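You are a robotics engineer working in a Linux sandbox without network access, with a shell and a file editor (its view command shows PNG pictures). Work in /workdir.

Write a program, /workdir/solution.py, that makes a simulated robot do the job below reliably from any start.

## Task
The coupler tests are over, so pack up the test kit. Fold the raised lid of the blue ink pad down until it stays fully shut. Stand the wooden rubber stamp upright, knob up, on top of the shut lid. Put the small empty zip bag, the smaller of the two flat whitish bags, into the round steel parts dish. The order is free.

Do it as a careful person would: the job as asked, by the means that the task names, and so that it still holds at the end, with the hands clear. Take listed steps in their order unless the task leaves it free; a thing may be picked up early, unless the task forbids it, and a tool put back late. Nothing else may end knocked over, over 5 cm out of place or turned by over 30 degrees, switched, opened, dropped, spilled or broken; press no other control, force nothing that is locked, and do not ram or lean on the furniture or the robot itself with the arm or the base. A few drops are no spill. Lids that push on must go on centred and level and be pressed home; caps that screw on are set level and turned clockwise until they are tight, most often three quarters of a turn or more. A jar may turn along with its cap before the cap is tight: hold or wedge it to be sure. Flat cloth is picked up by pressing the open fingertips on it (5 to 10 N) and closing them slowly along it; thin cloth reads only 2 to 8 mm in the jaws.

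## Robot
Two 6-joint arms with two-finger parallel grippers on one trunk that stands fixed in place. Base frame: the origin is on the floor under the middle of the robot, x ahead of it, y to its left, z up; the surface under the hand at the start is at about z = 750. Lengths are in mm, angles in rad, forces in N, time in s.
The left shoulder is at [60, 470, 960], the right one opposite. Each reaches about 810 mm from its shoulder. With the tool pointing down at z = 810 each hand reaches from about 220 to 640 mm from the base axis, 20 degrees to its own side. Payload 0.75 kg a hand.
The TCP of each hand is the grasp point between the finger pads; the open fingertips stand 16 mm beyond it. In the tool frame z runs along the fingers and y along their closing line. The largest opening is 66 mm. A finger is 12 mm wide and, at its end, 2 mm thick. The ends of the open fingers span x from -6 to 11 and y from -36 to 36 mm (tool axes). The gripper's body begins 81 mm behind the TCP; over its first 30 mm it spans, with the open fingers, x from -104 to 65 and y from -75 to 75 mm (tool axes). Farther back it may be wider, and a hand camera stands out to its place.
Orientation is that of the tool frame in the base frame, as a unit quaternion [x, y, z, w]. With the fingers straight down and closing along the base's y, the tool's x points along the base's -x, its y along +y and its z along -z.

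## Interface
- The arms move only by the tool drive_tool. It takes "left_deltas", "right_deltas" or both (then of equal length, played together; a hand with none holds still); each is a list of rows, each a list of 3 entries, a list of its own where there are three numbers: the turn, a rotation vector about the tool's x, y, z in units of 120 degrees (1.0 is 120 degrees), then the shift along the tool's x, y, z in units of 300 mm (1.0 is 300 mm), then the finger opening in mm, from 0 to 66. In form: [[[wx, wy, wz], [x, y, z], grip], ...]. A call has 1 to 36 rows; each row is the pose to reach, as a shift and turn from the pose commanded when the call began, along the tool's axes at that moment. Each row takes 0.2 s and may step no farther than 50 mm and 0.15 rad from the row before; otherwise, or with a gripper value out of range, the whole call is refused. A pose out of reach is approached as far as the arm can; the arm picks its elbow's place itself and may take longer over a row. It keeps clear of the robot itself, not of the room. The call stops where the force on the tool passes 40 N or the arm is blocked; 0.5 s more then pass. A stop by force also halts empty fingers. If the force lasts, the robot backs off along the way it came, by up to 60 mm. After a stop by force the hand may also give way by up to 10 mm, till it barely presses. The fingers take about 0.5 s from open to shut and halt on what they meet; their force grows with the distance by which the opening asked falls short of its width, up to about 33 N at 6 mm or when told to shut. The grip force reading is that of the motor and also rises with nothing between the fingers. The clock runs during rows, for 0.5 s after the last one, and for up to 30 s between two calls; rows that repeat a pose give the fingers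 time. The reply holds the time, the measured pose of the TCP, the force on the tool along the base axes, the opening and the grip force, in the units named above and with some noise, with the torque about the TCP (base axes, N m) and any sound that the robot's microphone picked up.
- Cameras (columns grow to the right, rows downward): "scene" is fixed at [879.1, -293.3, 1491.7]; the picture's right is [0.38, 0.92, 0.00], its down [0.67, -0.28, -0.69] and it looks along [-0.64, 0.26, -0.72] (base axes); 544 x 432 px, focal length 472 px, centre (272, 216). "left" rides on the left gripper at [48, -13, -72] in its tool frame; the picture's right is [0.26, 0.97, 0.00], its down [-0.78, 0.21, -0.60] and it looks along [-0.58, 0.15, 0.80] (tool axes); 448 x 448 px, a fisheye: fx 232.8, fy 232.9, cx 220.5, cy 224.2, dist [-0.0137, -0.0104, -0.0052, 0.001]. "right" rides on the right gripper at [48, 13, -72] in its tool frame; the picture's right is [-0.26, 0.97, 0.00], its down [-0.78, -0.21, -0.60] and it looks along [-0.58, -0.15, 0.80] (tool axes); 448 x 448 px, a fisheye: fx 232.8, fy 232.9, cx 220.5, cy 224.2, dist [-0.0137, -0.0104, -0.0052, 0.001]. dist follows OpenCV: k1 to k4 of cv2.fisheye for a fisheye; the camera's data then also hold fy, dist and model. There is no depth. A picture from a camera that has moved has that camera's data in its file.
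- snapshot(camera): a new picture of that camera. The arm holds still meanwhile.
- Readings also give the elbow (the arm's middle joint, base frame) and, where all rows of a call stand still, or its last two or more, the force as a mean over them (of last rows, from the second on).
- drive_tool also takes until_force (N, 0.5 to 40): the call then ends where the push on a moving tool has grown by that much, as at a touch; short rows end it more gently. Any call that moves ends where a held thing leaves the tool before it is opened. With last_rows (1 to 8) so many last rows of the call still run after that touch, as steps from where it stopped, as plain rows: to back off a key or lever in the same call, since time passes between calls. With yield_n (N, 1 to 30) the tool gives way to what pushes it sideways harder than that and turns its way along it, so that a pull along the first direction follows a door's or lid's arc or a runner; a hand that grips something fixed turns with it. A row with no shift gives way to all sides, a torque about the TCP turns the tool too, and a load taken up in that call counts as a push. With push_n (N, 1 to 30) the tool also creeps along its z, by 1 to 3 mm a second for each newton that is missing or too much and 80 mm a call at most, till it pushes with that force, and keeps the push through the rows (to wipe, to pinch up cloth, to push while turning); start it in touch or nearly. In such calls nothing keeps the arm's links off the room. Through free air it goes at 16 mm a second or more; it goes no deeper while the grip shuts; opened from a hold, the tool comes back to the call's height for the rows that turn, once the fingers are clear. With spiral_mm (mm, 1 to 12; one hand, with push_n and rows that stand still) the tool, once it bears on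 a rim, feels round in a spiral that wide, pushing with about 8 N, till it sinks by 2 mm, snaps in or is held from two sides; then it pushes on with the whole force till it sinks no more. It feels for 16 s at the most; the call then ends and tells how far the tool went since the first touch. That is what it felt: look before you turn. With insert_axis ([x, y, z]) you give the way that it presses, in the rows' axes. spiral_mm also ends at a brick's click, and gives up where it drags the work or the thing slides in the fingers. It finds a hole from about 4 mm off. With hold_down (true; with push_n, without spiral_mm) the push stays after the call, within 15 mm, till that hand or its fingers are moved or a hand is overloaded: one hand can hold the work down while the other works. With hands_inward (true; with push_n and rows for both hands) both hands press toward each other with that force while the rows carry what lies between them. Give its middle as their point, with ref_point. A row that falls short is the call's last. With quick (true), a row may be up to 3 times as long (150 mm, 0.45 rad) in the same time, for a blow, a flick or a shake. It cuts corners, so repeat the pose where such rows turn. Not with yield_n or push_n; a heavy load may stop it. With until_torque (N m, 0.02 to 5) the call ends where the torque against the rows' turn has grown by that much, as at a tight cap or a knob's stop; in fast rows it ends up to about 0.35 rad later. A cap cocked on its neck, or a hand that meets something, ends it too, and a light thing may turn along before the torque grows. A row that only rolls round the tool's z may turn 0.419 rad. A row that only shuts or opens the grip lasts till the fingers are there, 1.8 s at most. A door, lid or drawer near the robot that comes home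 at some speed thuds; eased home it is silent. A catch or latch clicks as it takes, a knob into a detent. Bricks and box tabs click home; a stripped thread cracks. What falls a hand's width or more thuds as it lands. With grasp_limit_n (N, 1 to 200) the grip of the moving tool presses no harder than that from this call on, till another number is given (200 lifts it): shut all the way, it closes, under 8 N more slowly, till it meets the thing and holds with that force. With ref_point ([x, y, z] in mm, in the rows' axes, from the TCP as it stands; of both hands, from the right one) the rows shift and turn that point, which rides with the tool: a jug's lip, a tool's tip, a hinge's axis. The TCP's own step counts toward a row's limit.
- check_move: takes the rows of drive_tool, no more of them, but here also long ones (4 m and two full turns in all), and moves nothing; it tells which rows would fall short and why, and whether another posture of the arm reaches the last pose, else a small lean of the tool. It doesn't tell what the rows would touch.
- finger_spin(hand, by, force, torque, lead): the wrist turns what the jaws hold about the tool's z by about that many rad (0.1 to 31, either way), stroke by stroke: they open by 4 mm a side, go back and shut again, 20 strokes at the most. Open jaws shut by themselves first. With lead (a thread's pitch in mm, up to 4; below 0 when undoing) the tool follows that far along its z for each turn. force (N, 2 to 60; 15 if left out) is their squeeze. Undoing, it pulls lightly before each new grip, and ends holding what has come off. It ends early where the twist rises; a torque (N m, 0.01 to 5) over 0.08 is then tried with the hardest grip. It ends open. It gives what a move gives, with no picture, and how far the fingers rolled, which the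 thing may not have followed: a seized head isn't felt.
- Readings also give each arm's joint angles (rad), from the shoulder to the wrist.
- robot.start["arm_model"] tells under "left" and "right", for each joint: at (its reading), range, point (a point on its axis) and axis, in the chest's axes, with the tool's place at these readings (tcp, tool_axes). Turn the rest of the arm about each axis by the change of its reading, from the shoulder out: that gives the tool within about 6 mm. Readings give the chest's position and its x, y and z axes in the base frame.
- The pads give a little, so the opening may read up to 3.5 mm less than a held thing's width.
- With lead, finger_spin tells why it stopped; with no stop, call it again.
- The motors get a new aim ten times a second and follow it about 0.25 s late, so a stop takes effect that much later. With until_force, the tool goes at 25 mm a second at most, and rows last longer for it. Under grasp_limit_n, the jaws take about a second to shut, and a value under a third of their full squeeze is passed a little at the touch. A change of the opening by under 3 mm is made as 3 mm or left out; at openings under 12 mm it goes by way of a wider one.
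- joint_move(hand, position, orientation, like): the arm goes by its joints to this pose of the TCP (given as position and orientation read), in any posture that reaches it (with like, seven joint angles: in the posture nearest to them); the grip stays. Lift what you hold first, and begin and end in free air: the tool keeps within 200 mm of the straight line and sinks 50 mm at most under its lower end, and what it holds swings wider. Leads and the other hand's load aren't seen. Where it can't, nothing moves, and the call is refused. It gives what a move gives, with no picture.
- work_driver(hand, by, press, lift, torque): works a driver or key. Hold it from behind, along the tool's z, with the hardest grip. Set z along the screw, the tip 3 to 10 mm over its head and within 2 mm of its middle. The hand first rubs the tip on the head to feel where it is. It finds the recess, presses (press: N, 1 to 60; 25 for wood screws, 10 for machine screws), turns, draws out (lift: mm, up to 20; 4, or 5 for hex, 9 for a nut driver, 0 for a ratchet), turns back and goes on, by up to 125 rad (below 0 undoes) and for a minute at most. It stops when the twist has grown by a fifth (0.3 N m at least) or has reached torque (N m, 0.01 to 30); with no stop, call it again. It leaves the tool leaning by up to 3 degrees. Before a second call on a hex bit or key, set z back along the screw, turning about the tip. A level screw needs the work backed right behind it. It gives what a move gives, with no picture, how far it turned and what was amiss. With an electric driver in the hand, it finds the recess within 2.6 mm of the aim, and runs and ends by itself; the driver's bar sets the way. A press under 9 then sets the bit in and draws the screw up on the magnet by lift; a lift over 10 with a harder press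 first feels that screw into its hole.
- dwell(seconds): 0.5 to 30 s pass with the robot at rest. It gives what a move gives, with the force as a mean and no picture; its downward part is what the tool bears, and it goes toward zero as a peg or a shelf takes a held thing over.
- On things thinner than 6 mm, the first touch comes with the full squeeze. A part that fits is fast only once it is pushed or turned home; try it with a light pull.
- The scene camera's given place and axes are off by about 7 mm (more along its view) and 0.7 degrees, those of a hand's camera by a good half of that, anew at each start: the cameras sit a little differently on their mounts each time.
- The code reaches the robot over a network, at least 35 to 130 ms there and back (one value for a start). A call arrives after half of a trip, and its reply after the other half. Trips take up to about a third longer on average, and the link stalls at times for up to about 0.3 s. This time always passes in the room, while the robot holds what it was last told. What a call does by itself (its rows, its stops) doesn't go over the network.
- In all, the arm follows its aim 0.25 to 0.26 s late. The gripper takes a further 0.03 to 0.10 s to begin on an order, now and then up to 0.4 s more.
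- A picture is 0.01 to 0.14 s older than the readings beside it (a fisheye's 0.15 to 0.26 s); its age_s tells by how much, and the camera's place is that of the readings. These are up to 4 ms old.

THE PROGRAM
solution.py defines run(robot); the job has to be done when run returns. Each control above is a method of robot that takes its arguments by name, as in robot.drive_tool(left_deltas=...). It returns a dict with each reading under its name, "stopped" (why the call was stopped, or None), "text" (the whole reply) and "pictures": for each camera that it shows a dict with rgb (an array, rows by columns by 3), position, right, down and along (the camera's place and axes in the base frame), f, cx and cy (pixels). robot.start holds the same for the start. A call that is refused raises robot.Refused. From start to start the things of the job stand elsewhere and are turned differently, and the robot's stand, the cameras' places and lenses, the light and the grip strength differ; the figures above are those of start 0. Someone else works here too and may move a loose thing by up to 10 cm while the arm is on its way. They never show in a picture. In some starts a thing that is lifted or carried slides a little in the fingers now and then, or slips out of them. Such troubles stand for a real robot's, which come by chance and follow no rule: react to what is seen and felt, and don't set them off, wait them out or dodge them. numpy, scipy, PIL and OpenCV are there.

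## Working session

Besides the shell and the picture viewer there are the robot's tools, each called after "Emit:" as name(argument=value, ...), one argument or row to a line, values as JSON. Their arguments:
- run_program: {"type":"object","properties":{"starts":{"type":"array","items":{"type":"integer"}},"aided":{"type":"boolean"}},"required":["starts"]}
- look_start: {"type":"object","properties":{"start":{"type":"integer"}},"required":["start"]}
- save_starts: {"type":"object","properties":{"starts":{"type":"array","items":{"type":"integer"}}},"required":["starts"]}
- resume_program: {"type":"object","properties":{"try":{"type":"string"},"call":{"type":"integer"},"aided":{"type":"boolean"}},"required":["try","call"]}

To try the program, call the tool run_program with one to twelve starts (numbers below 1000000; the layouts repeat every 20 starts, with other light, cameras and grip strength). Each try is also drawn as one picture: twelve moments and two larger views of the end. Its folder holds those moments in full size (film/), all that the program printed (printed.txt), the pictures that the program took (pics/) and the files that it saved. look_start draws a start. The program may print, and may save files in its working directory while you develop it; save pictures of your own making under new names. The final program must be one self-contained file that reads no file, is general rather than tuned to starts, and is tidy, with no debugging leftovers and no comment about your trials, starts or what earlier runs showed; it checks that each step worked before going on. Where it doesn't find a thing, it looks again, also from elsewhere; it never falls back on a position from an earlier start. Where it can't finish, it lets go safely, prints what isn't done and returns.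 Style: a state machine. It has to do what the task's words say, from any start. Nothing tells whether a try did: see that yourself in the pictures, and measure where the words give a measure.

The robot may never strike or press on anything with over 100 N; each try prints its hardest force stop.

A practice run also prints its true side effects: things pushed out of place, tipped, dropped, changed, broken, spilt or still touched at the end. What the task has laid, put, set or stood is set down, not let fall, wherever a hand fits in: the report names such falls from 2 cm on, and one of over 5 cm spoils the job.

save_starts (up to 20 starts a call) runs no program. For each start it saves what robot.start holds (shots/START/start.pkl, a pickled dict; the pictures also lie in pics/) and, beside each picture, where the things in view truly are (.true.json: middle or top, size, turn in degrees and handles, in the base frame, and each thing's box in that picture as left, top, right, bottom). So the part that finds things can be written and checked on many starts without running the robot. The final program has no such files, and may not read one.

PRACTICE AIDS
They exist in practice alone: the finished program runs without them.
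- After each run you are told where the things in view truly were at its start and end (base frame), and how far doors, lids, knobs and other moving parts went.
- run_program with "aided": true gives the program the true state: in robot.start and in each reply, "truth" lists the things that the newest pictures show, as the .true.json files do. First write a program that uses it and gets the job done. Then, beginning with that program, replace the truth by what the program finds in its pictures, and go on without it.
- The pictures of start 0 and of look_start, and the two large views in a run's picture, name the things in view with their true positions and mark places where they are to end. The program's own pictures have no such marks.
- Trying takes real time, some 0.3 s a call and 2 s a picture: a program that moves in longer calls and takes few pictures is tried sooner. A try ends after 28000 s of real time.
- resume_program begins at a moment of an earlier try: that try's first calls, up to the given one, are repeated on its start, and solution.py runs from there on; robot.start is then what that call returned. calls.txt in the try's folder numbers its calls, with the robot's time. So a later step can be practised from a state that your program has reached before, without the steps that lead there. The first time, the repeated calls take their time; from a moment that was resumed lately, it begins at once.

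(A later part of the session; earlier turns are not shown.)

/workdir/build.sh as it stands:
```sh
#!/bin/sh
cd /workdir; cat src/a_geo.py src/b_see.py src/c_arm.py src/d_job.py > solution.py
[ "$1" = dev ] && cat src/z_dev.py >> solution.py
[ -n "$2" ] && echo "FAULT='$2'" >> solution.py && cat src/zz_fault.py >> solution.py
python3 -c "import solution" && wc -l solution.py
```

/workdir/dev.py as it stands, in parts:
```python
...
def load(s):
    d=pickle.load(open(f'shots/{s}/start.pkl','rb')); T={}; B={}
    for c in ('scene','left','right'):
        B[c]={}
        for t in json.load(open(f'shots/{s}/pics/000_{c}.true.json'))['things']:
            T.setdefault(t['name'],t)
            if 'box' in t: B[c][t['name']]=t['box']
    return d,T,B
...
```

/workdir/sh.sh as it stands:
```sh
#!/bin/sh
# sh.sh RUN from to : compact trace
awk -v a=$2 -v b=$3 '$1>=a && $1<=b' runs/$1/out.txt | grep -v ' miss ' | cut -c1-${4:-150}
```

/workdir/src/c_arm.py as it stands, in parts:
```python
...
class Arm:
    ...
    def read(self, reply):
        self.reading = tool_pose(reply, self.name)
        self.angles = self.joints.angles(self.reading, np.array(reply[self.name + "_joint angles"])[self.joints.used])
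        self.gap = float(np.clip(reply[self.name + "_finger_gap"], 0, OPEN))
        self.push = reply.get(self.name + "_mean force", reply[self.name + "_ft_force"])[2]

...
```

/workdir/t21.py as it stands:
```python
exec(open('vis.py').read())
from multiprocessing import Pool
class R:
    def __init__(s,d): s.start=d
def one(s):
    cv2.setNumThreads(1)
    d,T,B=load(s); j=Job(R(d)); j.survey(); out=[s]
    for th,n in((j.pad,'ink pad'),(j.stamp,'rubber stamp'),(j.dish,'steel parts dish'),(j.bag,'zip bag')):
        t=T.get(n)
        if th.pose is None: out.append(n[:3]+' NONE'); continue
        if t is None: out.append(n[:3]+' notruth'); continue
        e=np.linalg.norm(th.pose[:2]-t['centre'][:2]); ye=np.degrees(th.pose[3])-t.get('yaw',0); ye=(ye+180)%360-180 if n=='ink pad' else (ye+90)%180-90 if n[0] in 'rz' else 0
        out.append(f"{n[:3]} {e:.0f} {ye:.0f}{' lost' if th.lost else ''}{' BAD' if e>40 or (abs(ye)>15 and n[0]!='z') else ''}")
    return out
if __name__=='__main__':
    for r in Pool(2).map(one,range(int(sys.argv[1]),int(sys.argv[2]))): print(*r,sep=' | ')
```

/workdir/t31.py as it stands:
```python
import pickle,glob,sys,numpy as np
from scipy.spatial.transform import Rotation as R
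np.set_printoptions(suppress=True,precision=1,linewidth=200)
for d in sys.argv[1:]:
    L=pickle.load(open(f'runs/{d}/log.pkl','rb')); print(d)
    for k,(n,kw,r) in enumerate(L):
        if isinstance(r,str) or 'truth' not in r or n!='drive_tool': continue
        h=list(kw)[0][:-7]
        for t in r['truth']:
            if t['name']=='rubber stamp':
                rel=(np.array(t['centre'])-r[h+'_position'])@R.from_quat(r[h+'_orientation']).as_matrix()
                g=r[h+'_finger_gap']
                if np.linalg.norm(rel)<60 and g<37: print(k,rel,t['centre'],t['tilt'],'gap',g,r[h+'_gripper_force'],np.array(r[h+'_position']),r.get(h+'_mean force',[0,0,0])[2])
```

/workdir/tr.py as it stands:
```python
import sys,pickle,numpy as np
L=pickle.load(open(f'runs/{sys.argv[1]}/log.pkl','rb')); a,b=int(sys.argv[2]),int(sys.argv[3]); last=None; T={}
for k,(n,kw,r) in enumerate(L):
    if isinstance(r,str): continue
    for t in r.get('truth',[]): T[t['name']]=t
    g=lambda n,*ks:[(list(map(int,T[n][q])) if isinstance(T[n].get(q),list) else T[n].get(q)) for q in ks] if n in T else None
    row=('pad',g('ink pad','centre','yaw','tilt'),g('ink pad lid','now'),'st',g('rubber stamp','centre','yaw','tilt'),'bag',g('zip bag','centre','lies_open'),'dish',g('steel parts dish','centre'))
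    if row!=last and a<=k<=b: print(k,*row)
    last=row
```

```bash
cd /workdir && python3 t21.py 0 60 | grep "BAD\|NONE\|lost"; ./build.sh dev
cat > res.py <<'E'
import pickle,glob,sys,re,numpy as np
# one line per run: outcome from the last truth seen, setbacks, low scores
for d in sorted(sum((glob.glob(f'runs/{p}*') for p in sys.argv[1:]),[]),key=lambda d:(d[:8],int(d.split('start')[1]))):
    try: L=pickle.load(open(d+'/log.pkl','rb'))
    except Exception: print(d,'no log'); continue
    O=open(d+'/out.txt').read()
    F=max((np.linalg.norm(r[h+'_ft_force']) for n,kw,r in L if n=='drive_tool' and not isinstance(r,str) for h in('left','right')))
    pitch=min(r[h+'_joint angles'][5] for n,kw,r in L if n=='drive_tool' and not isinstance(r,str) for h in('left','right'))
    low={}
    for m in re.finditer(r'(\d+)  > (ink pad|rubber stamp|steel dish|zip bag) refind ([\d.]+|none)',O):
        v=0 if m[3]=='none' else float(m[3]); low[m[2][:3]]=min(low.get(m[2][:3],(9,)),(v,int(m[1])))
    held=[float(x) for x in re.findall(r'> held ([\d.]+)',O)]
    print(d[5:],len(L),f'F {F:.0f} pitch {pitch:.2f}',*[f'{k} {v[0]:.2f}@{v[1]}' for k,v in low.items()],'held',min(held,default=0),[m for m in re.findall(r'(\d+) !! (.{0,40})',O)])
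E
```

```text
5 | ink 5 1 | rub 17 -4 | ste 9 0 | zip 20 12 lost
8 | ink 9 -1 | rub 7 2 | ste 26 0 | zip 20 12 lost
12 | ink 20 2 | rub 30 2 | ste 9 0 | zip 17 6 lost
19 | ink 23 -1 | rub 17 -0 | ste 31 0 lost | zip 18 12 lost
22 | ink 19 2 | rub 26 3 | ste 11 0 | zip 14 12 lost
25 | ink 7 1 lost | rub 6 -4 | ste 8 0 | zip 12 6
29 | ink 9 -4 | rub 3 -2 lost | ste 21 0 | zip 12 6
34 | ink 28 -0 | rub 18 3 lost | ste 25 0 | zip 31 12 lost
35 | ink 23 0 | rub 6 -4 | ste 11 0 | zip 21 6 lost
39 | ink 44 0 BAD | rub 12 -1 | ste 3 0 | zip 15 6
45 | ink 2 2 | rub 67 -36 lost BAD | ste 20 0 | zip NONE
48 | ink 5 -1 | rub 15 -0 lost | ste 3 0 | zip 13 6
51 | ink 13 1 | rub 22 -0 | ste 9 0 | zip 20 6 lost
58 | ink 28 -0 | rub 7 -1 | ste 2 0 | zip 362 0 lost BAD
1491 solution.py
```

Emit:
run_program(
  starts=[40,41,42,43,44,45,46,47],
  aided=true,
)

```text
start 40: the program ran to its end; ended at 184 s after 110 calls; force stops 0; side effects: none; picture: runs/026_start40/film.png
truly, at the start (base frame, mm): ink pad lid middle [336.0, 201.0, 790.0], turned to 110.5 degrees (shut 0.0, open 178.0); rubber stamp middle [278.0, -85.0, 788.0], turned -59.0 degrees; ink pad middle [281.0, 193.0, 757.0], turned -82.0 degrees; zip bag middle [613.0, -102.0, 754.0], its own corners [[586.0, -79.0, 753.0], [594.0, -131.0, 754.0], [639.0, -124.0, 754.0], [632.0, -73.0, 753.0]], 100% lying open; dish top [267.0, -262.0, 764.0], turned -137.0 degrees; tweezers middle [503.0, 234.0, 757.0], turned -58.0 degrees; tweezers leg middle [505.0, 239.0, 757.0], turned to -0.0 degrees (shut 0.0, open 5.0); sprue offcut middle [253.0, -259.0, 765.0], turned -102.0 degrees; steel parts dish middle [267.0, -262.0, 771.0], turned -137.0 degrees; black height gauge middle [529.0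, -39.0, 763.0], turned -154.0 degrees; scratched height gauge middle [545.0, 19.0, 759.0], turned 180.0 degrees; coupler box middle [583.0, 54.0, 754.0], turned -132.0 degrees; whisker coupler middle [568.0, 24.0, 755.0], turned 114.0 degrees; grey height gauge middle [586.0, 26.0, 760.0], turned -53.0 degrees; blister pack middle [643.0, 119.0, 756.0], turned -96.0 degrees; studded height gauge middle [566.0, -16.0, 759.0], turned -82.0 degrees
truly, at the end (base frame, mm): ink pad lid middle [280.0, 192.0, 766.0], turned to -0.0 degrees (shut 0.0, open 178.0); rubber stamp middle [280.0, 193.0, 806.0], turned -43.0 degrees; ink pad middle [280.0, 192.0, 757.0], turned -82.0 degrees; zip bag middle [251.0, -266.0, 772.0], its own corners [[232.0, -251.0, 764.0], [239.0, -294.0, 774.0], [271.0, -266.0, 765.0], [257.0, -242.0, 783.0]], 55% lying open; dish top [267.0, -262.0, 764.0], turned -137.0 degrees; sprue offcut middle [282.0, -264.0, 765.0], turned -117.0 degrees; model shunter middle [510.0, -535.0, 794.0], turned -90.0 degrees; steel parts dish middle [267.0, -262.0, 771.0], turned -137.0 degrees; sprue offcut middle [249.0, -259.0, 765.0], turned -100.0 degrees; small screwdriver middle [540.0, 555.0, 754.0], turned 28.0 degrees; tweezers middle [503.0, 234.0, 757.0], turned -58.0 degrees; speed knob middle [621.0, -562.0, 818.0], turned to 0.0 degrees (shut 0.0, open 270.0); tweezers leg middle [505.0, 239.0, 757.0], turned to -0.0 degrees (shut 0.0, open 5.0); open wagon middle [510.0, -720.0, 785.0], turned -90.0 degrees; cross screwdriver middle [620.0, 410.0, 765.0], turned -4.0 degrees; leaflet bag middle [580.0, -270.0, 753.0], its own corners [[541.0, -229.0, 753.0], [536.0, -306.0, 753.0], [619.0, -312.0, 753.0], [624.0, -234.0, 753.0]], 100% lying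 open
truly, parts that move: ink pad lid turns from 0 (shut) to 178 (open) degrees: 110.5 at the start, -0 to 110.5 on the way, -0 at the end; tweezers leg turns from 0 (shut) to 5 (open) degrees: -0 at the start, -0 to -0 on the way, -0 at the end; speed knob turns from 0 (shut) to 270 (open) degrees: 0 at the start, 0 to 0 on the way, 0 at the end; keyboard second alt key slides from 0 (shut) to 4 (open) mm: -0 at the start, -0 to -0 on the way, -0 at the end; keyboard fn key slides from 0 (shut) to 4 (open) mm: -0 at the start, -0 to -0 on the way, -0 at the end; keyboard menu key slides from 0 (shut) to 4 (open) mm: -0 at the start, -0 to -0 on the way, -0 at the end; keyboard second ctrl key slides from 0 (shut) to 4 (open) mm: -0 at the start, -0 to -0 on the way, -0 at the end; keyboard space key slides from 0 (shut) to 4 (open) mm: -0 at the start, -0 to -0 on the way, -0 at the end
Done.

start 41: the program ran to its end; ended at 533 s after 189 calls; force stops 0; side effects: rubber stamp tipped; rubber stamp was dropped, not set down; picture: runs/026_start41/film.png
truly, at the start (base frame, mm): ink pad lid middle [290.0, -45.0, 790.0], turned to 110.5 degrees (shut 0.0, open 178.0); rubber stamp middle [382.0, -148.0, 788.0], turned 171.0 degrees; ink pad middle [286.0, 10.0, 757.0], turned -176.0 degrees; zip bag middle [663.0, -152.0, 754.0], its own corners [[636.0, -129.0, 753.0], [644.0, -181.0, 754.0], [689.0, -174.0, 754.0], [682.0, -122.0, 753.0]], 100% lying open; dish top [401.0, -377.0, 764.0], turned 56.0 degrees; sprue offcut middle [415.0, -377.0, 765.0], turned 91.0 degrees; sprue offcut middle [385.0, -379.0, 765.0], turned 76.0 degrees; steel parts dish middle [401.0, -377.0, 771.0], turned 56.0 degrees; model shunter middle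 [560.0, -585.0, 794.0], turned -90.0 degrees; leaflet bag middle [630.0, -320.0, 753.0], its own corners [[591.0, -278.0, 753.0], [586.0, -356.0, 753.0], [669.0, -362.0, 753.0], [674.0, -284.0, 753.0]], 100% lying open; speed knob middle [671.0, -612.0, 818.0], turned to 0.0 degrees (shut 0.0, open 270.0); black height gauge middle [579.0, -88.0, 763.0], turned -154.0 degrees; keyboard forward arrow key middle [766.0, -337.0, 773.0], slid to -0.0 (shut 0.0, open 4.0); keyboard down arrow key middle [767.0, -318.0, 773.0], slid to -0.0 (shut 0.0, open 4.0); keyboard back arrow key middle [769.0, -299.0, 773.0], slid to -0.0 (shut 0.0, open 4.0); tweezers middle [553.0, 184.0, 757.0], turned -58.0 degrees
truly, at the end (base frame, mm): ink pad lid middle [287.0, 9.0, 766.0], turned to -0.0 degrees (shut 0.0, open 178.0); rubber stamp middle [82.0, -183.0, 60.0], turned -78.0 degrees; ink pad middle [287.0, 9.0, 757.0], turned -177.0 degrees; zip bag middle [394.0, -380.0, 770.0], its own corners [[382.0, -359.0, 764.0], [371.0, -400.0, 768.0], [411.0, -398.0, 765.0], [416.0, -361.0, 768.0]], 66% lying open; dish top [401.0, -377.0, 764.0], turned 56.0 degrees; steel parts dish middle [401.0, -377.0, 771.0], turned 56.0 degrees; model shunter middle [560.0, -585.0, 794.0], turned -90.0 degrees; small screwdriver middle [590.0, 505.0, 754.0], turned 28.0 degrees; tweezers middle [553.0, 184.0, 757.0], turned -58.0 degrees
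truly, parts that move: ink pad lid turns from 0 (shut) to 178 (open) degrees: 110.5 at the start, -0 to 110.5 on the way, -0 at the end; speed knob turns from 0 (shut) to 270 (open) degrees: 0 at the start, 0 to 0 on the way, 0 at the end; keyboard forward arrow key slides from 0 (shut) to 4 (open) mm: -0 at the start, -0 to -0 on the way, -0 at the end; keyboard down arrow key slides from 0 (shut) to 4 (open) mm: -0 at the start, -0 to -0 on the way, -0 at the end; keyboard back arrow key slides from 0 (shut) to 4 (open) mm: -0 at the start, -0 to -0 on the way, -0 at the end; tweezers leg turns from 0 (shut) to 5 (open) degrees: -0 at the start, -0 to -0 on the way, -0 at the end; keyboard pgdn key slides from 0 (shut) to 4 (open) mm: -0 at the start, -0 to -0 on the way, -0 at the end; keyboard up arrow key slides from 0 (shut) to 4 (open) mm: -0 at the start, -0 to -0 on the way, -0 at the end
set_stamp: the right arm was stopped: stopped in row 3 (right hand): the held thing left the tool; the commanded pose is now the measured one
reach_stamp: the rubber stamp is not in sight
reach_stamp: the rubber stamp is not in sight
reach_stamp: the rubber stamp is not in sight
reach_stamp: the rubber stamp is not in sight
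reach_stamp: the rubber stamp is not in sight
reach_stamp: the rubber stamp is not in sight
Not done: the stamp does not stand on the shut lid

start 42: the program ran to its end; ended at 176 s after 104 calls; force stops 0; side effects: none; picture: runs/026_start42/film.png
truly, at the start (base frame, mm): ink pad lid middle [309.0, 148.0, 790.0], turned to 110.5 degrees (shut 0.0, open 178.0); rubber stamp middle [304.0, -24.0, 788.0], turned 71.0 degrees; ink pad middle [258.0, 169.0, 757.0], turned -112.0 degrees; zip bag middle [613.0, -102.0, 754.0], its own corners [[586.0, -79.0, 753.0], [594.0, -131.0, 754.0], [639.0, -124.0, 754.0], [632.0, -73.0, 753.0]], 100% lying open; dish top [322.0, -215.0, 764.0], turned -120.0 degrees; tweezers middle [503.0, 234.0, 757.0], turned -58.0 degrees; tweezers leg middle [505.0, 239.0, 757.0], turned to -0.0 degrees (shut 0.0, open 5.0); sprue offcut middle [308.0, -216.0, 765.0], turned -85.0 degrees; sprue offcut middle [337.0, -212.0, 765.0], turned -100.0 degrees; steel parts dish middle [322.0, -215.0, 771.0], turned -120.0 degrees; scratched height gauge middle [545.0, 19.0, 759.0], turned 180.0 degrees; black height gauge middle [529.0, -39.0, 763.0], turned -154.0 degrees; grey height gauge middle [586.0, 26.0, 760.0], turned -53.0 degrees; blister pack middle [643.0, 119.0, 756.0], turned -96.0 degrees; studded height gauge middle [566.0, -16.0, 759.0], turned -82.0 degrees; brown height gauge middle [620.0, 29.0, 761.0], turned 0.0 degrees
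truly, at the end (base frame, mm): ink pad lid middle [259.0, 168.0, 766.0], turned to -0.0 degrees (shut 0.0, open 178.0); rubber stamp middle [257.0, 167.0, 806.0], turned 77.0 degrees; ink pad middle [259.0, 168.0, 757.0], turned -112.0 degrees; zip bag middle [315.0, -220.0, 773.0], its own corners [[295.0, -208.0, 764.0], [306.0, -246.0, 777.0], [333.0, -222.0, 764.0], [325.0, -197.0, 786.0]], 45% lying open; dish top [322.0, -215.0, 764.0], turned -120.0 degrees; model shunter middle [510.0, -535.0, 794.0], turned -90.0 degrees; sprue offcut middle [308.0, -216.0, 765.0], turned -85.0 degrees; steel parts dish middle [322.0, -215.0, 771.0], turned -120.0 degrees; tweezers middle [503.0, 234.0, 757.0], turned -58.0 degrees; speed knob middle [621.0, -562.0, 818.0], turned to 0.0 degrees (shut 0.0, open 270.0); open wagon middle [510.0, -720.0, 785.0], turned -90.0 degrees; tweezers leg middle [505.0, 239.0, 757.0], turned to -0.0 degrees (shut 0.0, open 5.0); direction slider middle [601.0, -640.0, 815.0], slid to 18.0 (shut 0.0, open 18.0); cross screwdriver middle [620.0, 410.0, 765.0], turned -4.0 degrees; leaflet bag middle [580.0, -270.0, 753.0], its own corners [[541.0, -229.0, 753.0], [536.0, -306.0, 753.0], [619.0, -312.0, 753.0], [624.0, -234.0, 753.0]], 100% lying open; art brush middle [630.0, 480.0, 755.0], turned 7.0 degrees
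truly, parts that move: ink pad lid turns from 0 (shut) to 178 (open) degrees: 110.5 at the start, -0 to 110.5 on the way, -0 at the end; tweezers leg turns from 0 (shut) to 5 (open) degrees: -0 at the start, -0 to -0 on the way, -0 at the end; speed knob turns from 0 (shut) to 270 (open) degrees: 0 at the start, 0 to 0 on the way, 0 at the end; model shunter axle turns from 0 (shut) to 360 (open) degrees: 0 at the start, 0 to 0 on the way, 0 at the end; keyboard second alt key slides from 0 (shut) to 4 (open) mm: -0 at the start, -0 to -0 on the way, -0 at the end; keyboard fn key slides from 0 (shut) to 4 (open) mm: -0 at the start, -0 to -0 on the way, -0 at the end; keyboard menu key slides from 0 (shut) to 4 (open) mm: -0 at the start, -0 to -0 on the way, -0 at the end; keyboard second ctrl key slides from 0 (shut) to 4 (open) mm: -0 at the start, -0 to -0 on the way, -0 at the end
Done.

start 43: the program ran to its end; ended at 201 s after 115 calls; force stops 0; side effects: none; picture: runs/026_start43/film.png
truly, at the start (base frame, mm): ink pad lid middle [347.0, 109.0, 790.0], turned to 110.5 degrees (shut 0.0, open 178.0); rubber stamp middle [379.0, -139.0, 788.0], turned 62.0 degrees; ink pad middle [341.0, 54.0, 757.0], turned -6.0 degrees; zip bag middle [663.0, -152.0, 754.0], its own corners [[636.0, -129.0, 753.0], [644.0, -181.0, 754.0], [689.0, -174.0, 754.0], [682.0, -122.0, 753.0]], 100% lying open; dish top [313.0, -397.0, 764.0], turned -51.0 degrees; tweezers middle [553.0, 184.0, 757.0], turned -58.0 degrees; tweezers leg middle [555.0, 189.0, 757.0], turned to -0.0 degrees (shut 0.0, open 5.0); scratched height gauge middle [595.0, -31.0, 759.0], turned 180.0 degrees; black height gauge middle [579.0, -88.0, 763.0], turned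 -154.0 degrees; steel parts dish middle [313.0, -397.0, 771.0], turned -51.0 degrees; studded height gauge middle [616.0, -66.0, 759.0], turned -82.0 degrees; grey height gauge middle [636.0, -24.0, 760.0], turned -53.0 degrees; brown height gauge middle [670.0, -20.0, 761.0], turned 0.0 degrees; blister pack middle [693.0, 69.0, 756.0], turned -96.0 degrees; coupler sprue middle [682.0, -56.0, 756.0], turned -65.0 degrees; eared box sprue middle [718.0, -20.0, 754.0], turned -93.0 degrees
truly, at the end (base frame, mm): ink pad lid middle [343.0, 51.0, 766.0], turned to -0.0 degrees (shut 0.0, open 178.0); rubber stamp middle [341.0, 53.0, 806.0], turned 79.0 degrees; ink pad middle [343.0, 51.0, 757.0], turned -6.0 degrees; zip bag middle [298.0, -402.0, 771.0], its own corners [[287.0, -378.0, 765.0], [276.0, -425.0, 767.0], [319.0, -413.0, 768.0], [318.0, -384.0, 776.0]], 65% lying open; dish top [313.0, -397.0, 764.0], turned -51.0 degrees; steel parts dish middle [313.0, -397.0, 771.0], turned -51.0 degrees; model shunter middle [560.0, -585.0, 794.0], turned -90.0 degrees; small screwdriver middle [590.0, 505.0, 754.0], turned 28.0 degrees; tweezers middle [553.0, 184.0, 757.0], turned -58.0 degrees
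truly, parts that move: ink pad lid turns from 0 (shut) to 178 (open) degrees: 110.5 at the start, -0 to 110.5 on the way, -0 at the end; tweezers leg turns from 0 (shut) to 5 (open) degrees: -0 at the start, -0 to -0 on the way, -0 at the end; keyboard second alt key slides from 0 (shut) to 4 (open) mm: -0 at the start, -0 to -0 on the way, -0 at the end; open wagon axle turns from 0 (shut) to 360 (open) degrees: -0 at the start, -0 to -0 on the way, -0 at the end; direction slider slides from 0 (shut) to 18 (open) mm: 18 at the start, 18 to 18 on the way, 18 at the end
Done.

start 44: the program ran to its end; ended at 198 s after 112 calls; force stops 0; side effects: none; picture: runs/026_start44/film.png
truly, at the start (base frame, mm): ink pad lid middle [460.0, 75.0, 790.0], turned to 110.5 degrees (shut 0.0, open 178.0); rubber stamp middle [301.0, -40.0, 788.0], turned 118.0 degrees; ink pad middle [410.0, 98.0, 757.0], turned -114.0 degrees; zip bag middle [663.0, -152.0, 754.0], its own corners [[636.0, -129.0, 753.0], [644.0, -181.0, 754.0], [689.0, -174.0, 754.0], [682.0, -123.0, 753.0]], 100% lying open; dish top [401.0, -304.0, 764.0], turned 5.0 degrees; sprue offcut middle [390.0, -293.0, 765.0], turned 25.0 degrees; steel parts dish middle [401.0, -304.0, 771.0], turned 5.0 degrees; sprue offcut middle [410.0, -315.0, 765.0], turned 40.0 degrees; black height gauge middle [579.0, -89.0, 763.0], turned -154.0 degrees; tweezers middle [553.0, 184.0, 757.0], turned -58.0 degrees; scratched height gauge middle [595.0, -31.0, 759.0], turned 180.0 degrees; tweezers leg middle [555.0, 189.0, 757.0], turned to -0.0 degrees (shut 0.0, open 5.0); studded height gauge middle [616.0, -66.0, 759.0], turned -82.0 degrees; grey height gauge middle [636.0, -24.0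, 760.0], turned -53.0 degrees; brown height gauge middle [670.0, -21.0, 761.0], turned 0.0 degrees; leaflet bag middle [630.0, -320.0, 753.0], its own corners [[590.0, -279.0, 753.0], [586.0, -356.0, 753.0], [669.0, -362.0, 753.0], [674.0, -284.0, 753.0]], 100% lying open
truly, at the end (base frame, mm): ink pad lid middle [412.0, 95.0, 766.0], turned to -0.0 degrees (shut 0.0, open 178.0); rubber stamp middle [411.0, 97.0, 806.0], turned 136.0 degrees; ink pad middle [412.0, 95.0, 757.0], turned -114.0 degrees; zip bag middle [389.0, -305.0, 770.0], its own corners [[376.0, -282.0, 764.0], [371.0, -329.0, 766.0], [408.0, -318.0, 764.0], [410.0, -286.0, 775.0]], 65% lying open; dish top [401.0, -304.0, 764.0], turned 5.0 degrees; steel parts dish middle [401.0, -304.0, 771.0], turned 5.0 degrees; model shunter middle [560.0, -585.0, 794.0], turned -90.0 degrees
truly, parts that move: ink pad lid turns from 0 (shut) to 178 (open) degrees: 110.5 at the start, -0 to 110.5 on the way, -0 at the end; tweezers leg turns from 0 (shut) to 5 (open) degrees: -0 at the start, -0 to -0 on the way, -0 at the end; keyboard second alt key slides from 0 (shut) to 4 (open) mm: -0 at the start, -0 to -0 on the way, -0 at the end; model shunter axle turns from 0 (shut) to 360 (open) degrees: 0 at the start, 0 to 0 on the way, 0 at the end; keyboard forward arrow key slides from 0 (shut) to 4 (open) mm: -0 at the start, -0 to -0 on the way, -0 at the end; model shunter axle turns from 0 (shut) to 360 (open) degrees: 0 at the start, 0 to 0 on the way, 0 at the end; model shunter axle turns from 0 (shut) to 360 (open) degrees: 0 at the start, 0 to 0 on the way, 0 at the end; keyboard down arrow key slides from 0 (shut) to 4 (open) mm: -0 at the start, -0 to -0 on the way, -0 at the end
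Done.

start 45: the program ran to its end; ended at 216 s after 117 calls; force stops 0; side effects: none; picture: runs/026_start45/film.png
truly, at the start (base frame, mm): ink pad lid middle [286.0, 18.0, 790.0], turned to 110.5 degrees (shut 0.0, open 178.0); rubber stamp middle [332.0, -5.0, 788.0], turned 164.0 degrees; ink pad middle [277.0, 73.0, 757.0], turned -171.0 degrees; zip bag middle [663.0, -152.0, 754.0], its own corners [[636.0, -129.0, 753.0], [644.0, -181.0, 754.0], [689.0, -174.0, 754.0], [682.0, -122.0, 753.0]], 100% lying open; dish top [336.0, -299.0, 764.0], turned 138.0 degrees; sprue offcut middle [338.0, -285.0, 765.0], turned 173.0 degrees; sprue offcut middle [336.0, -315.0, 765.0], turned 158.0 degrees; steel parts dish middle [336.0, -299.0, 771.0], turned 138.0 degrees; leaflet bag middle [630.0, -320.0, 753.0], its own corners [[591.0, -278.0, 753.0], [586.0, -356.0, 753.0], [669.0, -362.0, 753.0], [674.0, -284.0, 753.0]], 100% lying open; black height gauge middle [579.0, -88.0, 763.0], turned -154.0 degrees; tweezers middle [553.0, 184.0, 757.0], turned -58.0 degrees; tweezers leg middle [555.0, 189.0, 757.0], turned to -0.0 degrees (shut 0.0, open 5.0); model shunter middle [560.0, -585.0, 794.0], turned -90.0 degrees; studded height gauge middle [616.0, -66.0, 759.0], turned -82.0 degrees; keyboard down arrow key middle [767.0, -318.0, 773.0], slid to -0.0 (shut 0.0, open 4.0); keyboard forward arrow key middle [766.0, -337.0, 773.0], slid to -0.0 (shut 0.0, open 4.0)
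truly, at the end (base frame, mm): ink pad lid middle [278.0, 72.0, 766.0], turned to -0.0 degrees (shut 0.0, open 178.0); rubber stamp middle [275.0, 72.0, 806.0], turned 163.0 degrees; ink pad middle [278.0, 72.0, 757.0], turned -171.0 degrees; zip bag middle [326.0, -308.0, 770.0], its own corners [[310.0, -287.0, 764.0], [312.0, -336.0, 765.0], [348.0, -318.0, 767.0], [339.0, -284.0, 776.0]], 67% lying open; dish top [336.0, -299.0, 764.0], turned 138.0 degrees; steel parts dish middle [336.0, -299.0, 771.0], turned 138.0 degrees; model shunter middle [560.0, -585.0, 794.0], turned -90.0 degrees
truly, parts that move: ink pad lid turns from 0 (shut) to 178 (open) degrees: 110.5 at the start, -0 to 110.5 on the way, -0 at the end; tweezers leg turns from 0 (shut) to 5 (open) degrees: -0 at the start, -0 to -0 on the way, -0 at the end; keyboard down arrow key slides from 0 (shut) to 4 (open) mm: -0 at the start, -0 to -0 on the way, -0 at the end; keyboard forward arrow key slides from 0 (shut) to 4 (open) mm: -0 at the start, -0 to -0 on the way, -0 at the end; keyboard second alt key slides from 0 (shut) to 4 (open) mm: -0 at the start, -0 to -0 on the way, -0 at the end; keyboard fn key slides from 0 (shut) to 4 (open) mm: -0 at the start, -0 to -0 on the way, -0 at the end; keyboard menu key slides from 0 (shut) to 4 (open) mm: -0 at the start, -0 to -0 on the way, -0 at the end; model shunter axle turns from 0 (shut) to 360 (open) degrees: 0 at the start, 0 to 0 on the way, 0 at the end
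Done.

start 46: the program ran to its end; ended at 186 s after 108 calls; force stops 0; side effects: none; picture: runs/026_start46/film.png
truly, at the start (base frame, mm): ink pad lid middle [306.0, 89.0, 790.0], turned to 110.5 degrees (shut 0.0, open 178.0); rubber stamp middle [395.0, -157.0, 788.0], turned -90.0 degrees; ink pad middle [356.0, 66.0, 757.0], turned 66.0 degrees; zip bag middle [613.0, -152.0, 754.0], its own corners [[586.0, -129.0, 753.0], [594.0, -181.0, 754.0], [639.0, -174.0, 754.0], [632.0, -123.0, 753.0]], 100% lying open; dish top [290.0, -342.0, 764.0], turned 128.0 degrees; sprue offcut middle [295.0, -328.0, 765.0], turned 163.0 degrees; steel parts dish middle [290.0, -342.0, 771.0], turned 128.0 degrees; leaflet bag middle [580.0, -320.0, 753.0], its own corners [[540.0, -279.0, 753.0], [536.0, -356.0, 753.0], [619.0, -362.0, 753.0], [624.0, -284.0, 753.0]], 100% lying open; sprue offcut middle [287.0, -357.0, 765.0], turned 148.0 degrees; black height gauge middle [529.0, -89.0, 763.0], turned -154.0 degrees; tweezers middle [503.0, 184.0, 757.0], turned -58.0 degrees; tweezers leg middle [505.0, 189.0, 757.0], turned to -0.0 degrees (shut 0.0, open 5.0); studded height gauge middle [566.0, -66.0, 759.0], turned -82.0 degrees; keyboard back arrow key middle [719.0, -299.0, 773.0], slid to -0.0 (shut 0.0, open 4.0); keyboard down arrow key middle [717.0, -318.0, 773.0], slid to -0.0 (shut 0.0, open 4.0); scratched height gauge middle [545.0, -31.0, 759.0], turned 180.0 degrees
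truly, at the end (base frame, mm): ink pad lid middle [357.0, 67.0, 766.0], turned to -0.0 degrees (shut 0.0, open 178.0); rubber stamp middle [359.0, 68.0, 806.0], turned -72.0 degrees; ink pad middle [357.0, 67.0, 757.0], turned 65.0 degrees; zip bag middle [279.0, -345.0, 771.0], its own corners [[264.0, -327.0, 764.0], [263.0, -371.0, 771.0], [300.0, -354.0, 766.0], [296.0, -322.0, 772.0]], 59% lying open; dish top [290.0, -342.0, 764.0], turned 128.0 degrees; steel parts dish middle [290.0, -342.0, 771.0], turned 128.0 degrees; sprue offcut middle [295.0, -328.0, 765.0], turned 163.0 degrees; model shunter middle [510.0, -585.0, 794.0], turned -90.0 degrees; speed knob middle [621.0, -612.0, 818.0], turned to 0.0 degrees (shut 0.0, open 270.0); leaflet bag middle [580.0, -320.0, 753.0], its own corners [[540.0, -279.0, 753.0], [536.0, -356.0, 753.0], [619.0, -362.0, 753.0], [624.0, -284.0, 753.0]], 100% lying open; cross screwdriver middle [620.0, 360.0, 765.0], turned -4.0 degrees; tweezers middle [503.0, 184.0, 757.0], turned -58.0 degrees; direction slider middle [601.0, -690.0, 815.0], slid to 18.0 (shut 0.0, open 18.0); tweezers leg middle [505.0, 189.0, 757.0], turned to -0.0 degrees (shut 0.0, open 5.0); open wagon middle [510.0, -770.0, 785.0], turned -90.0 degrees; art brush middle [630.0, 430.0, 755.0], turned 7.0 degrees
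truly, parts that move: ink pad lid turns from 0 (shut) to 178 (open) degrees: 110.5 at the start, -0 to 110.5 on the way, -0 at the end; tweezers leg turns from 0 (shut) to 5 (open) degrees: -0 at the start, -0 to -0 on the way, -0 at the end; keyboard back arrow key slides from 0 (shut) to 4 (open) mm: -0 at the start, -0 to -0 on the way, -0 at the end; keyboard down arrow key slides from 0 (shut) to 4 (open) mm: -0 at the start, -0 to -0 on the way, -0 at the end; speed knob turns from 0 (shut) to 270 (open) degrees: 0 at the start, 0 to 0 on the way, 0 at the end; direction slider slides from 0 (shut) to 18 (open) mm: 18 at the start, 18 to 18 on the way, 18 at the end; model shunter axle turns from 0 (shut) to 360 (open) degrees: 0 at the start, 0 to 0 on the way, 0 at the end; model shunter axle turns from 0 (shut) to 360 (open) degrees: 0 at the start, 0 to 0 on the way, 0 at the end
Done.

start 47: the program ran to its end; ended at 188 s after 106 calls; force stops 0; side effects: none; picture: runs/026_start47/film.png
truly, at the start (base frame, mm): ink pad lid middle [367.0, 90.0, 790.0], turned to 110.5 degrees (shut 0.0, open 178.0); rubber stamp middle [267.0, -60.0, 788.0], turned -166.0 degrees; ink pad middle [336.0, 136.0, 757.0], turned -146.0 degrees; zip bag middle [613.0, -102.0, 754.0], its own corners [[586.0, -79.0, 753.0], [594.0, -131.0, 754.0], [639.0, -124.0, 754.0], [632.0, -73.0, 753.0]], 100% lying open; dish top [322.0, -231.0, 764.0], turned -111.0 degrees; sprue offcut middle [337.0, -226.0, 765.0], turned -91.0 degrees; sprue offcut middle [308.0, -234.0, 765.0], turned -76.0 degrees; steel parts dish middle [322.0, -231.0, 771.0], turned -111.0 degrees; black height gauge middle [529.0, -39.0, 763.0], turned -154.0 degrees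; tweezers middle [503.0, 234.0, 757.0], turned -58.0 degrees; tweezers leg middle [505.0, 239.0, 757.0], turned to -0.0 degrees (shut 0.0, open 5.0); studded height gauge middle [566.0, -16.0, 759.0], turned -82.0 degrees; scratched height gauge middle [545.0, 19.0, 759.0], turned 180.0 degrees; leaflet bag middle [580.0, -270.0, 753.0], its own corners [[541.0, -229.0, 753.0], [536.0, -306.0, 753.0], [619.0, -312.0, 753.0], [624.0, -234.0, 753.0]], 100% lying open; whisker coupler middle [565.0, 41.0, 760.0], turned 95.0 degrees; coupler box middle [583.0, 54.0, 754.0], turned -132.0 degrees
truly, at the end (base frame, mm): ink pad lid middle [337.0, 136.0, 766.0], turned to -0.0 degrees (shut 0.0, open 178.0); rubber stamp middle [335.0, 135.0, 806.0], turned -148.0 degrees; ink pad middle [337.0, 136.0, 757.0], turned -146.0 degrees; zip bag middle [313.0, -238.0, 771.0], its own corners [[295.0, -222.0, 765.0], [303.0, -267.0, 769.0], [335.0, -243.0, 764.0], [323.0, -213.0, 779.0]], 60% lying open; dish top [322.0, -231.0, 764.0], turned -111.0 degrees; model shunter middle [510.0, -535.0, 794.0], turned -90.0 degrees; sprue offcut middle [308.0, -234.0, 765.0], turned -76.0 degrees; steel parts dish middle [322.0, -231.0, 771.0], turned -111.0 degrees; tweezers middle [503.0, 234.0, 757.0], turned -58.0 degrees; speed knob middle [621.0, -562.0, 818.0], turned to 0.0 degrees (shut 0.0, open 270.0); open wagon middle [510.0, -720.0, 785.0], turned -90.0 degrees; tweezers leg middle [505.0, 239.0, 757.0], turned to -0.0 degrees (shut 0.0, open 5.0); direction slider middle [601.0, -640.0, 815.0], slid to 18.0 (shut 0.0, open 18.0); cross screwdriver middle [620.0, 410.0, 765.0], turned -4.0 degrees; leaflet bag middle [580.0, -270.0, 753.0], its own corners [[541.0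, -229.0, 753.0], [536.0, -306.0, 753.0], [619.0, -312.0, 753.0], [624.0, -234.0, 753.0]], 100% lying open; art brush middle [630.0, 480.0, 755.0], turned 7.0 degrees
truly, parts that move: ink pad lid turns from 0 (shut) to 178 (open) degrees: 110.5 at the start, -0 to 110.5 on the way, -0 at the end; tweezers leg turns from 0 (shut) to 5 (open) degrees: -0 at the start, -0 to -0 on the way, -0 at the end; speed knob turns from 0 (shut) to 270 (open) degrees: 0 at the start, 0 to 0 on the way, 0 at the end; keyboard second alt key slides from 0 (shut) to 4 (open) mm: -0 at the start, -0 to -0 on the way, -0 at the end; keyboard fn key slides from 0 (shut) to 4 (open) mm: -0 at the start, -0 to -0 on the way, -0 at the end; model shunter axle turns from 0 (shut) to 360 (open) degrees: 0 at the start, 0 to 0 on the way, 0 at the end; direction slider slides from 0 (shut) to 18 (open) mm: 18 at the start, 18 to 18 on the way, 18 at the end
Done.
```

```bash
cd /workdir && python3 res.py 026; ./sh.sh 026_start41 44 82 170; python3 t31.py 026_start41; python3 tr.py 026_start41 50 100 | cut -c1-110
```

```text
026_start40 111 F 38 pitch 0.46 ink 0.82@17 rub 0.76@41 zip 0.69@72 ste 0.68@99 held 0.96 []
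026_start41 190 F 35 pitch 0.19 ink 0.84@18 rub 0.00@70 zip 0.74@156 ste 0.71@187 held 0.97 [('66', 'the right arm was stopped: stopped in ro'), ('70', 'the rubber stamp is not in sight'), ('80', 'the rubber stamp is not in sight'), ('99', 'the rubber stamp is not in sight'), ('118', 'the rubber stamp is not in sight'), ('127', 'the rubber stamp is not in sight'), ('148', 'the rubber stamp is not in sight')]
026_start42 105 F 28 pitch 0.69 ink 0.86@17 rub 0.74@3 zip 0.68@72 ste 0.82@99 held 0.96 []
026_start43 116 F 35 pitch 0.48 ink 0.76@18 rub 0.87@46 zip 0.69@77 ste 0.81@104 held 0.91 []
026_start44 113 F 28 pitch 0.54 ink 0.73@17 rub 0.69@3 zip 0.70@77 ste 0.77@107 held 0.86 []
026_start45 118 F 34 pitch 0.59 ink 0.76@13 rub 0.78@49 zip 0.67@79 ste 0.93@102 held 0.89 []
026_start46 109 F 33 pitch 0.34 ink 0.83@53 rub 0.82@48 zip 0.75@71 ste 0.82@92 held 0.88 []
026_start47 107 F 33 pitch 0.63 ink 0.82@17 rub 0.85@65 zip 0.62@69 ste 0.76@95 held 0.95 []
44     l 21 [279.1 466.7 990.7] gap 0.0 F [ 3.  -0.6 -9.1]
45     r 20 [ 390.4 -151.1  927. ] gap 65.9 F [-10.9 -11.   -2.3]
46  > rubber stamp refind 0.94 [ 382.7 -145.6  814. ] [172.8   0.    0.    0. ] err [ 1.   2.2 -1.5]
46 == approach_knob right
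47     r 8 [ 380.6 -147.3  856.5] gap 65.9 F [1.  2.5 5.7]
48  > rubber stamp refind 0.93 [ 381.3 -143.2  814. ] [173.2   0.    0.    0. ] err [-0.4  0.4  2.1]
49     r 10 [ 384.4 -143.3  805.3] gap 65.9 F [0.6 0.  5.1]
50     r 4 [ 382.3 -140.8  807.3] gap 65.9 F [ 3.6  3.6 -8.5]
51  > rubber stamp refind 0.89 [ 381.3 -142.5  814. ] [173.7   0.    0.    0. ] err [-0.3  0.1  0.8]
51 == grip_stamp right
52     r 3 [ 381.6 -140.   807.6] gap 35.9 F [ 5.   5.5 -7.7]
53     r 3 [ 381.9 -140.1  808. ] gap 23.2 F [ 4.5  4.6 -2.5]
54     r 8 [ 381.6 -140.2  841.7] gap 23.2 F [-0.4 -0.5 -9.2]
54 == carry_stamp right
55     r 13 [293.7  12.5 851.1] gap 23.2 F [ -7.7 -17.3  -0.1]
56  > held 0.98 [293.1  11.  856.2] [-167.     0.8    1.4    0. ] moved [ 0.3  0.4 -0.9] [-0.4  0.8  1. ]
56  > ink pad refind 0.91 [284.1  15.9 750. ] [184.4   0.    0.    0. ] err [-0.9  0.8  0.5]
56 == set_stamp right
57     r 6 [286.1  17.7 835.4] gap 23.2 F [1.8 2.9 5.2]
58  > held 0.97 [286.1  16.9 840.7] [-165.     0.4   -0.4    0. ] moved [ 0.4  0.3 -0.2] [ 0.4  0.4 -0.4]
58  > ink pad refind 0.93 [283.8  16.  750. ] [184.4   0.    0.    0. ] err [-0.1  0.1  0.1]
59     r 5 [282.9  15.2 829.6] gap 23.2 F [ 8.8 19.4 -4.6]
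60     r 4 [283.   15.4 828.7] gap 23.2 F [0.1 1.6 4.8]
61     r 3 [283.2  15.3 826.2] gap 23.2 F [-1.2 -2.5  5.1]
62     r 3 [283.6  16.3 825.5] gap 23.2 F [2.4 5.6 6.3]
63     r 3 [283.8  16.5 825.4] gap 23.2 F [2.5 4.9 7.7]
64     r 3 [283.8  16.6 825.4] gap 23.2 F [-2.  -5.4  7.9]
65     r 3 [283.9  16.9 825.6] gap 23.2 F [-3.2 -5.6  9.9]
66     r 3 [283.4  16.1 820.3] gap 21.5 F [-2.8 -6.5  6.4] stopped in row 3 (right hand): the held thing left the tool; the commanded pose is now the measured one
66 !! the right arm was stopped: stopped in row 3 (right hand): the held thing left the tool; the commanded pose is now the measured one
66 == recover right
66 == get_clear right
67     r 10 [282.7  13.6 907.6] gap 21.5 F [-0.2  0.3 -8.3]
67 == choose right
67 == search right
67 == reach_stamp right
68     r 25 [ 278.  -469.5  999.9] gap 21.5 F [ 2.2  0.6 -8.7]
69     l 23 [282.4  11.3 946.2] gap 65.7 F [-8.9 19.8 -4.2]
70  > rubber stamp search none
70  > rubber stamp refind none
70 !! the rubber stamp is not in sight
70 == recover left
70 == get_clear left
70 == choose left
70 == search left
71     l 23 [277.7 465.5 989. ] gap 65.7 F [11.5 -1.9  0.7]
72  > rubber stamp search 0.62 [ 580.6 -503.5  764.5] [89.1 90.   0.   0. ] err [ 0.7  0.1 -7.2]
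73     r 23 [317.9 -39.5 948.7] gap 65.5 F [ -8.4 -14.9  -3.4] heard: thud, thud
74  > rubber stamp search 0.6 [501.3 289.8 764.5] [171.  90.   0.   0.] err [-0.8  7.3 -3.2]
75     r 24 [ 279.7 -467.8  997.4] gap 65.5 F [10.5 -0.1  2.8]
76     l 16 [321.3 178.  941.9] gap 65.7 F [-8.7 10.8 -2.8]
77  > rubber stamp search 0.85 [ 802.1 -563.2  764.5] [-15.6  90.    0.    0. ] err [-0.   0.2 -0.4]
77 == reach_stamp left
78     l 19 [276.9 465.  990.1] gap 65.7 F [12.  -2.4  1. ]
79     r 18 [ 697.5 -545.2  898.7] gap 65.5 F [-5.8  2.2  4.2]
80  > rubber stamp search none
80  > rubber stamp refind none
80 !! the rubber stamp is not in sight
80 == recover right
80 == get_clear right
81     r 4 [ 697.9 -542.6  905.6] gap 65.5 F [-0.5  0.3 -8.4]
81 == choose right
81 == search right
82     r 18 [ 282.4 -468.1  997.8] gap 65.5 F [11.2 -1.3  2.1]
026_start41
52 [ 7.5 -5.2 19.1] [382.0, -148.0, 788.0] 0 gap 35.9 0.1 [ 381.6 -140.   807.6] -7.71
53 [ 6.9 -4.2 18.5] [382.0, -147.0, 789.0] 1 gap 23.2 20.1 [ 381.9 -140.1  808. ] -2.51
54 [ 7.5 -3.6 19.1] [381.0, -147.0, 822.0] 1 gap 23.2 20.0 [ 381.6 -140.2  841.7] -9.19
55 [ 9.1 -3.8 18.5] [295.0, 4.0, 832.0] 2 gap 23.2 20.8 [293.7  12.5 851.1] -0.14
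57 [ 8.7 -4.3 18.6] [288.0, 10.0, 816.0] 1 gap 23.2 20.1 [286.1  17.7 835.4] 5.19
59 [ 9.4 -4.6 18.6] [285.0, 7.0, 810.0] 2 gap 23.2 20.4 [282.9  15.2 829.6] -4.57
60 [ 9.7 -4.6 18.7] [285.0, 7.0, 809.0] 2 gap 23.2 20.9 [283.   15.4 828.7] 4.79
61 [ 9.6 -4.4 18.2] [285.0, 7.0, 807.0] 1 gap 23.2 20.1 [283.2  15.3 826.2] 5.07
62 [ 9.9 -4.  18.3] [285.0, 8.0, 806.0] 0 gap 23.2 20.3 [283.6  16.3 825.5] 6.31
63 [10.2 -3.9 18.2] [285.0, 8.0, 806.0] 0 gap 23.2 20.5 [283.8  16.5 825.4] 7.71
64 [10.3 -3.9 18.2] [285.0, 8.0, 806.0] 0 gap 23.2 20.0 [283.8  16.6 825.4] 7.88
65 [10.6 -4.  18.3] [285.0, 8.0, 806.0] 0 gap 23.2 20.1 [283.9  16.9 825.6] 9.92
66 [ 8.8 -4.3 13.3] [285.0, 8.0, 806.0] 0 gap 21.5 22.9 [283.4  16.1 820.3] 6.39
67 [ 8.8 -2.9 13.6] [283.0, 6.0, 893.0] 0 gap 21.5 22.5 [282.7  13.6 907.6] -8.3
68 [ 2.9  3.  14.9] [276.0, -466.0, 985.0] 6 gap 21.5 22.6 [ 278.  -469.5  999.9] -8.66
53 pad [[287, 10, 757], -177.0, 0] [-0.0] st [[382, -147, 789], 171.0, 1] bag [[663, -152, 754], 1.0] dish [[4
54 pad [[287, 10, 757], -177.0, 0] [-0.0] st [[381, -147, 822], 172.0, 1] bag [[663, -152, 754], 1.0] dish [[4
55 pad [[287, 10, 757], -177.0, 0] [-0.0] st [[295, 4, 832], -168.0, 2] bag [[663, -152, 754], 1.0] dish [[401
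57 pad [[287, 10, 757], -177.0, 0] [-0.0] st [[288, 10, 816], -167.0, 1] bag [[663, -152, 754], 1.0] dish [[40
59 pad [[287, 10, 757], -177.0, 0] [-0.0] st [[285, 7, 810], -167.0, 2] bag [[663, -152, 754], 1.0] dish [[401
60 pad [[287, 10, 757], -177.0, 0] [-0.0] st [[285, 7, 809], -167.0, 2] bag [[663, -152, 754], 1.0] dish [[401
61 pad [[287, 10, 757], -177.0, 0] [-0.0] st [[285, 7, 807], -167.0, 1] bag [[663, -152, 754], 1.0] dish [[401
62 pad [[287, 10, 757], -177.0, 0] [-0.0] st [[285, 8, 806], -167.0, 0] bag [[663, -152, 754], 1.0] dish [[401
66 pad [[286, 9, 757], -177.0, 0] [-0.0] st [[285, 8, 806], -168.0, 0] bag [[663, -152, 754], 1.0] dish [[401,
67 pad [[287, 9, 757], -177.0, 0] [-0.0] st [[283, 6, 893], -167.0, 0] bag [[663, -152, 754], 1.0] dish [[401,
68 pad [[287, 9, 757], -177.0, 0] [-0.0] st [[276, -466, 985], 126.0, 6] bag [[663, -152, 754], 1.0] dish [[40
69 pad [[287, 9, 757], -177.0, 0] [-0.0] st [[277, -466, 986], 126.0, 6] bag [[663, -152, 754], 1.0] dish [[40
71 pad [[287, 9, 757], -177.0, 0] [-0.0] st [[277, -467, 988], 126.0, 6] bag [[663, -152, 754], 1.0] dish [[40
73 pad [[287, 9, 757], -177.0, 0] [-0.0] st [[82, -183, 60], -78.0, 90] bag [[663, -152, 754], 1.0] dish [[401
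```

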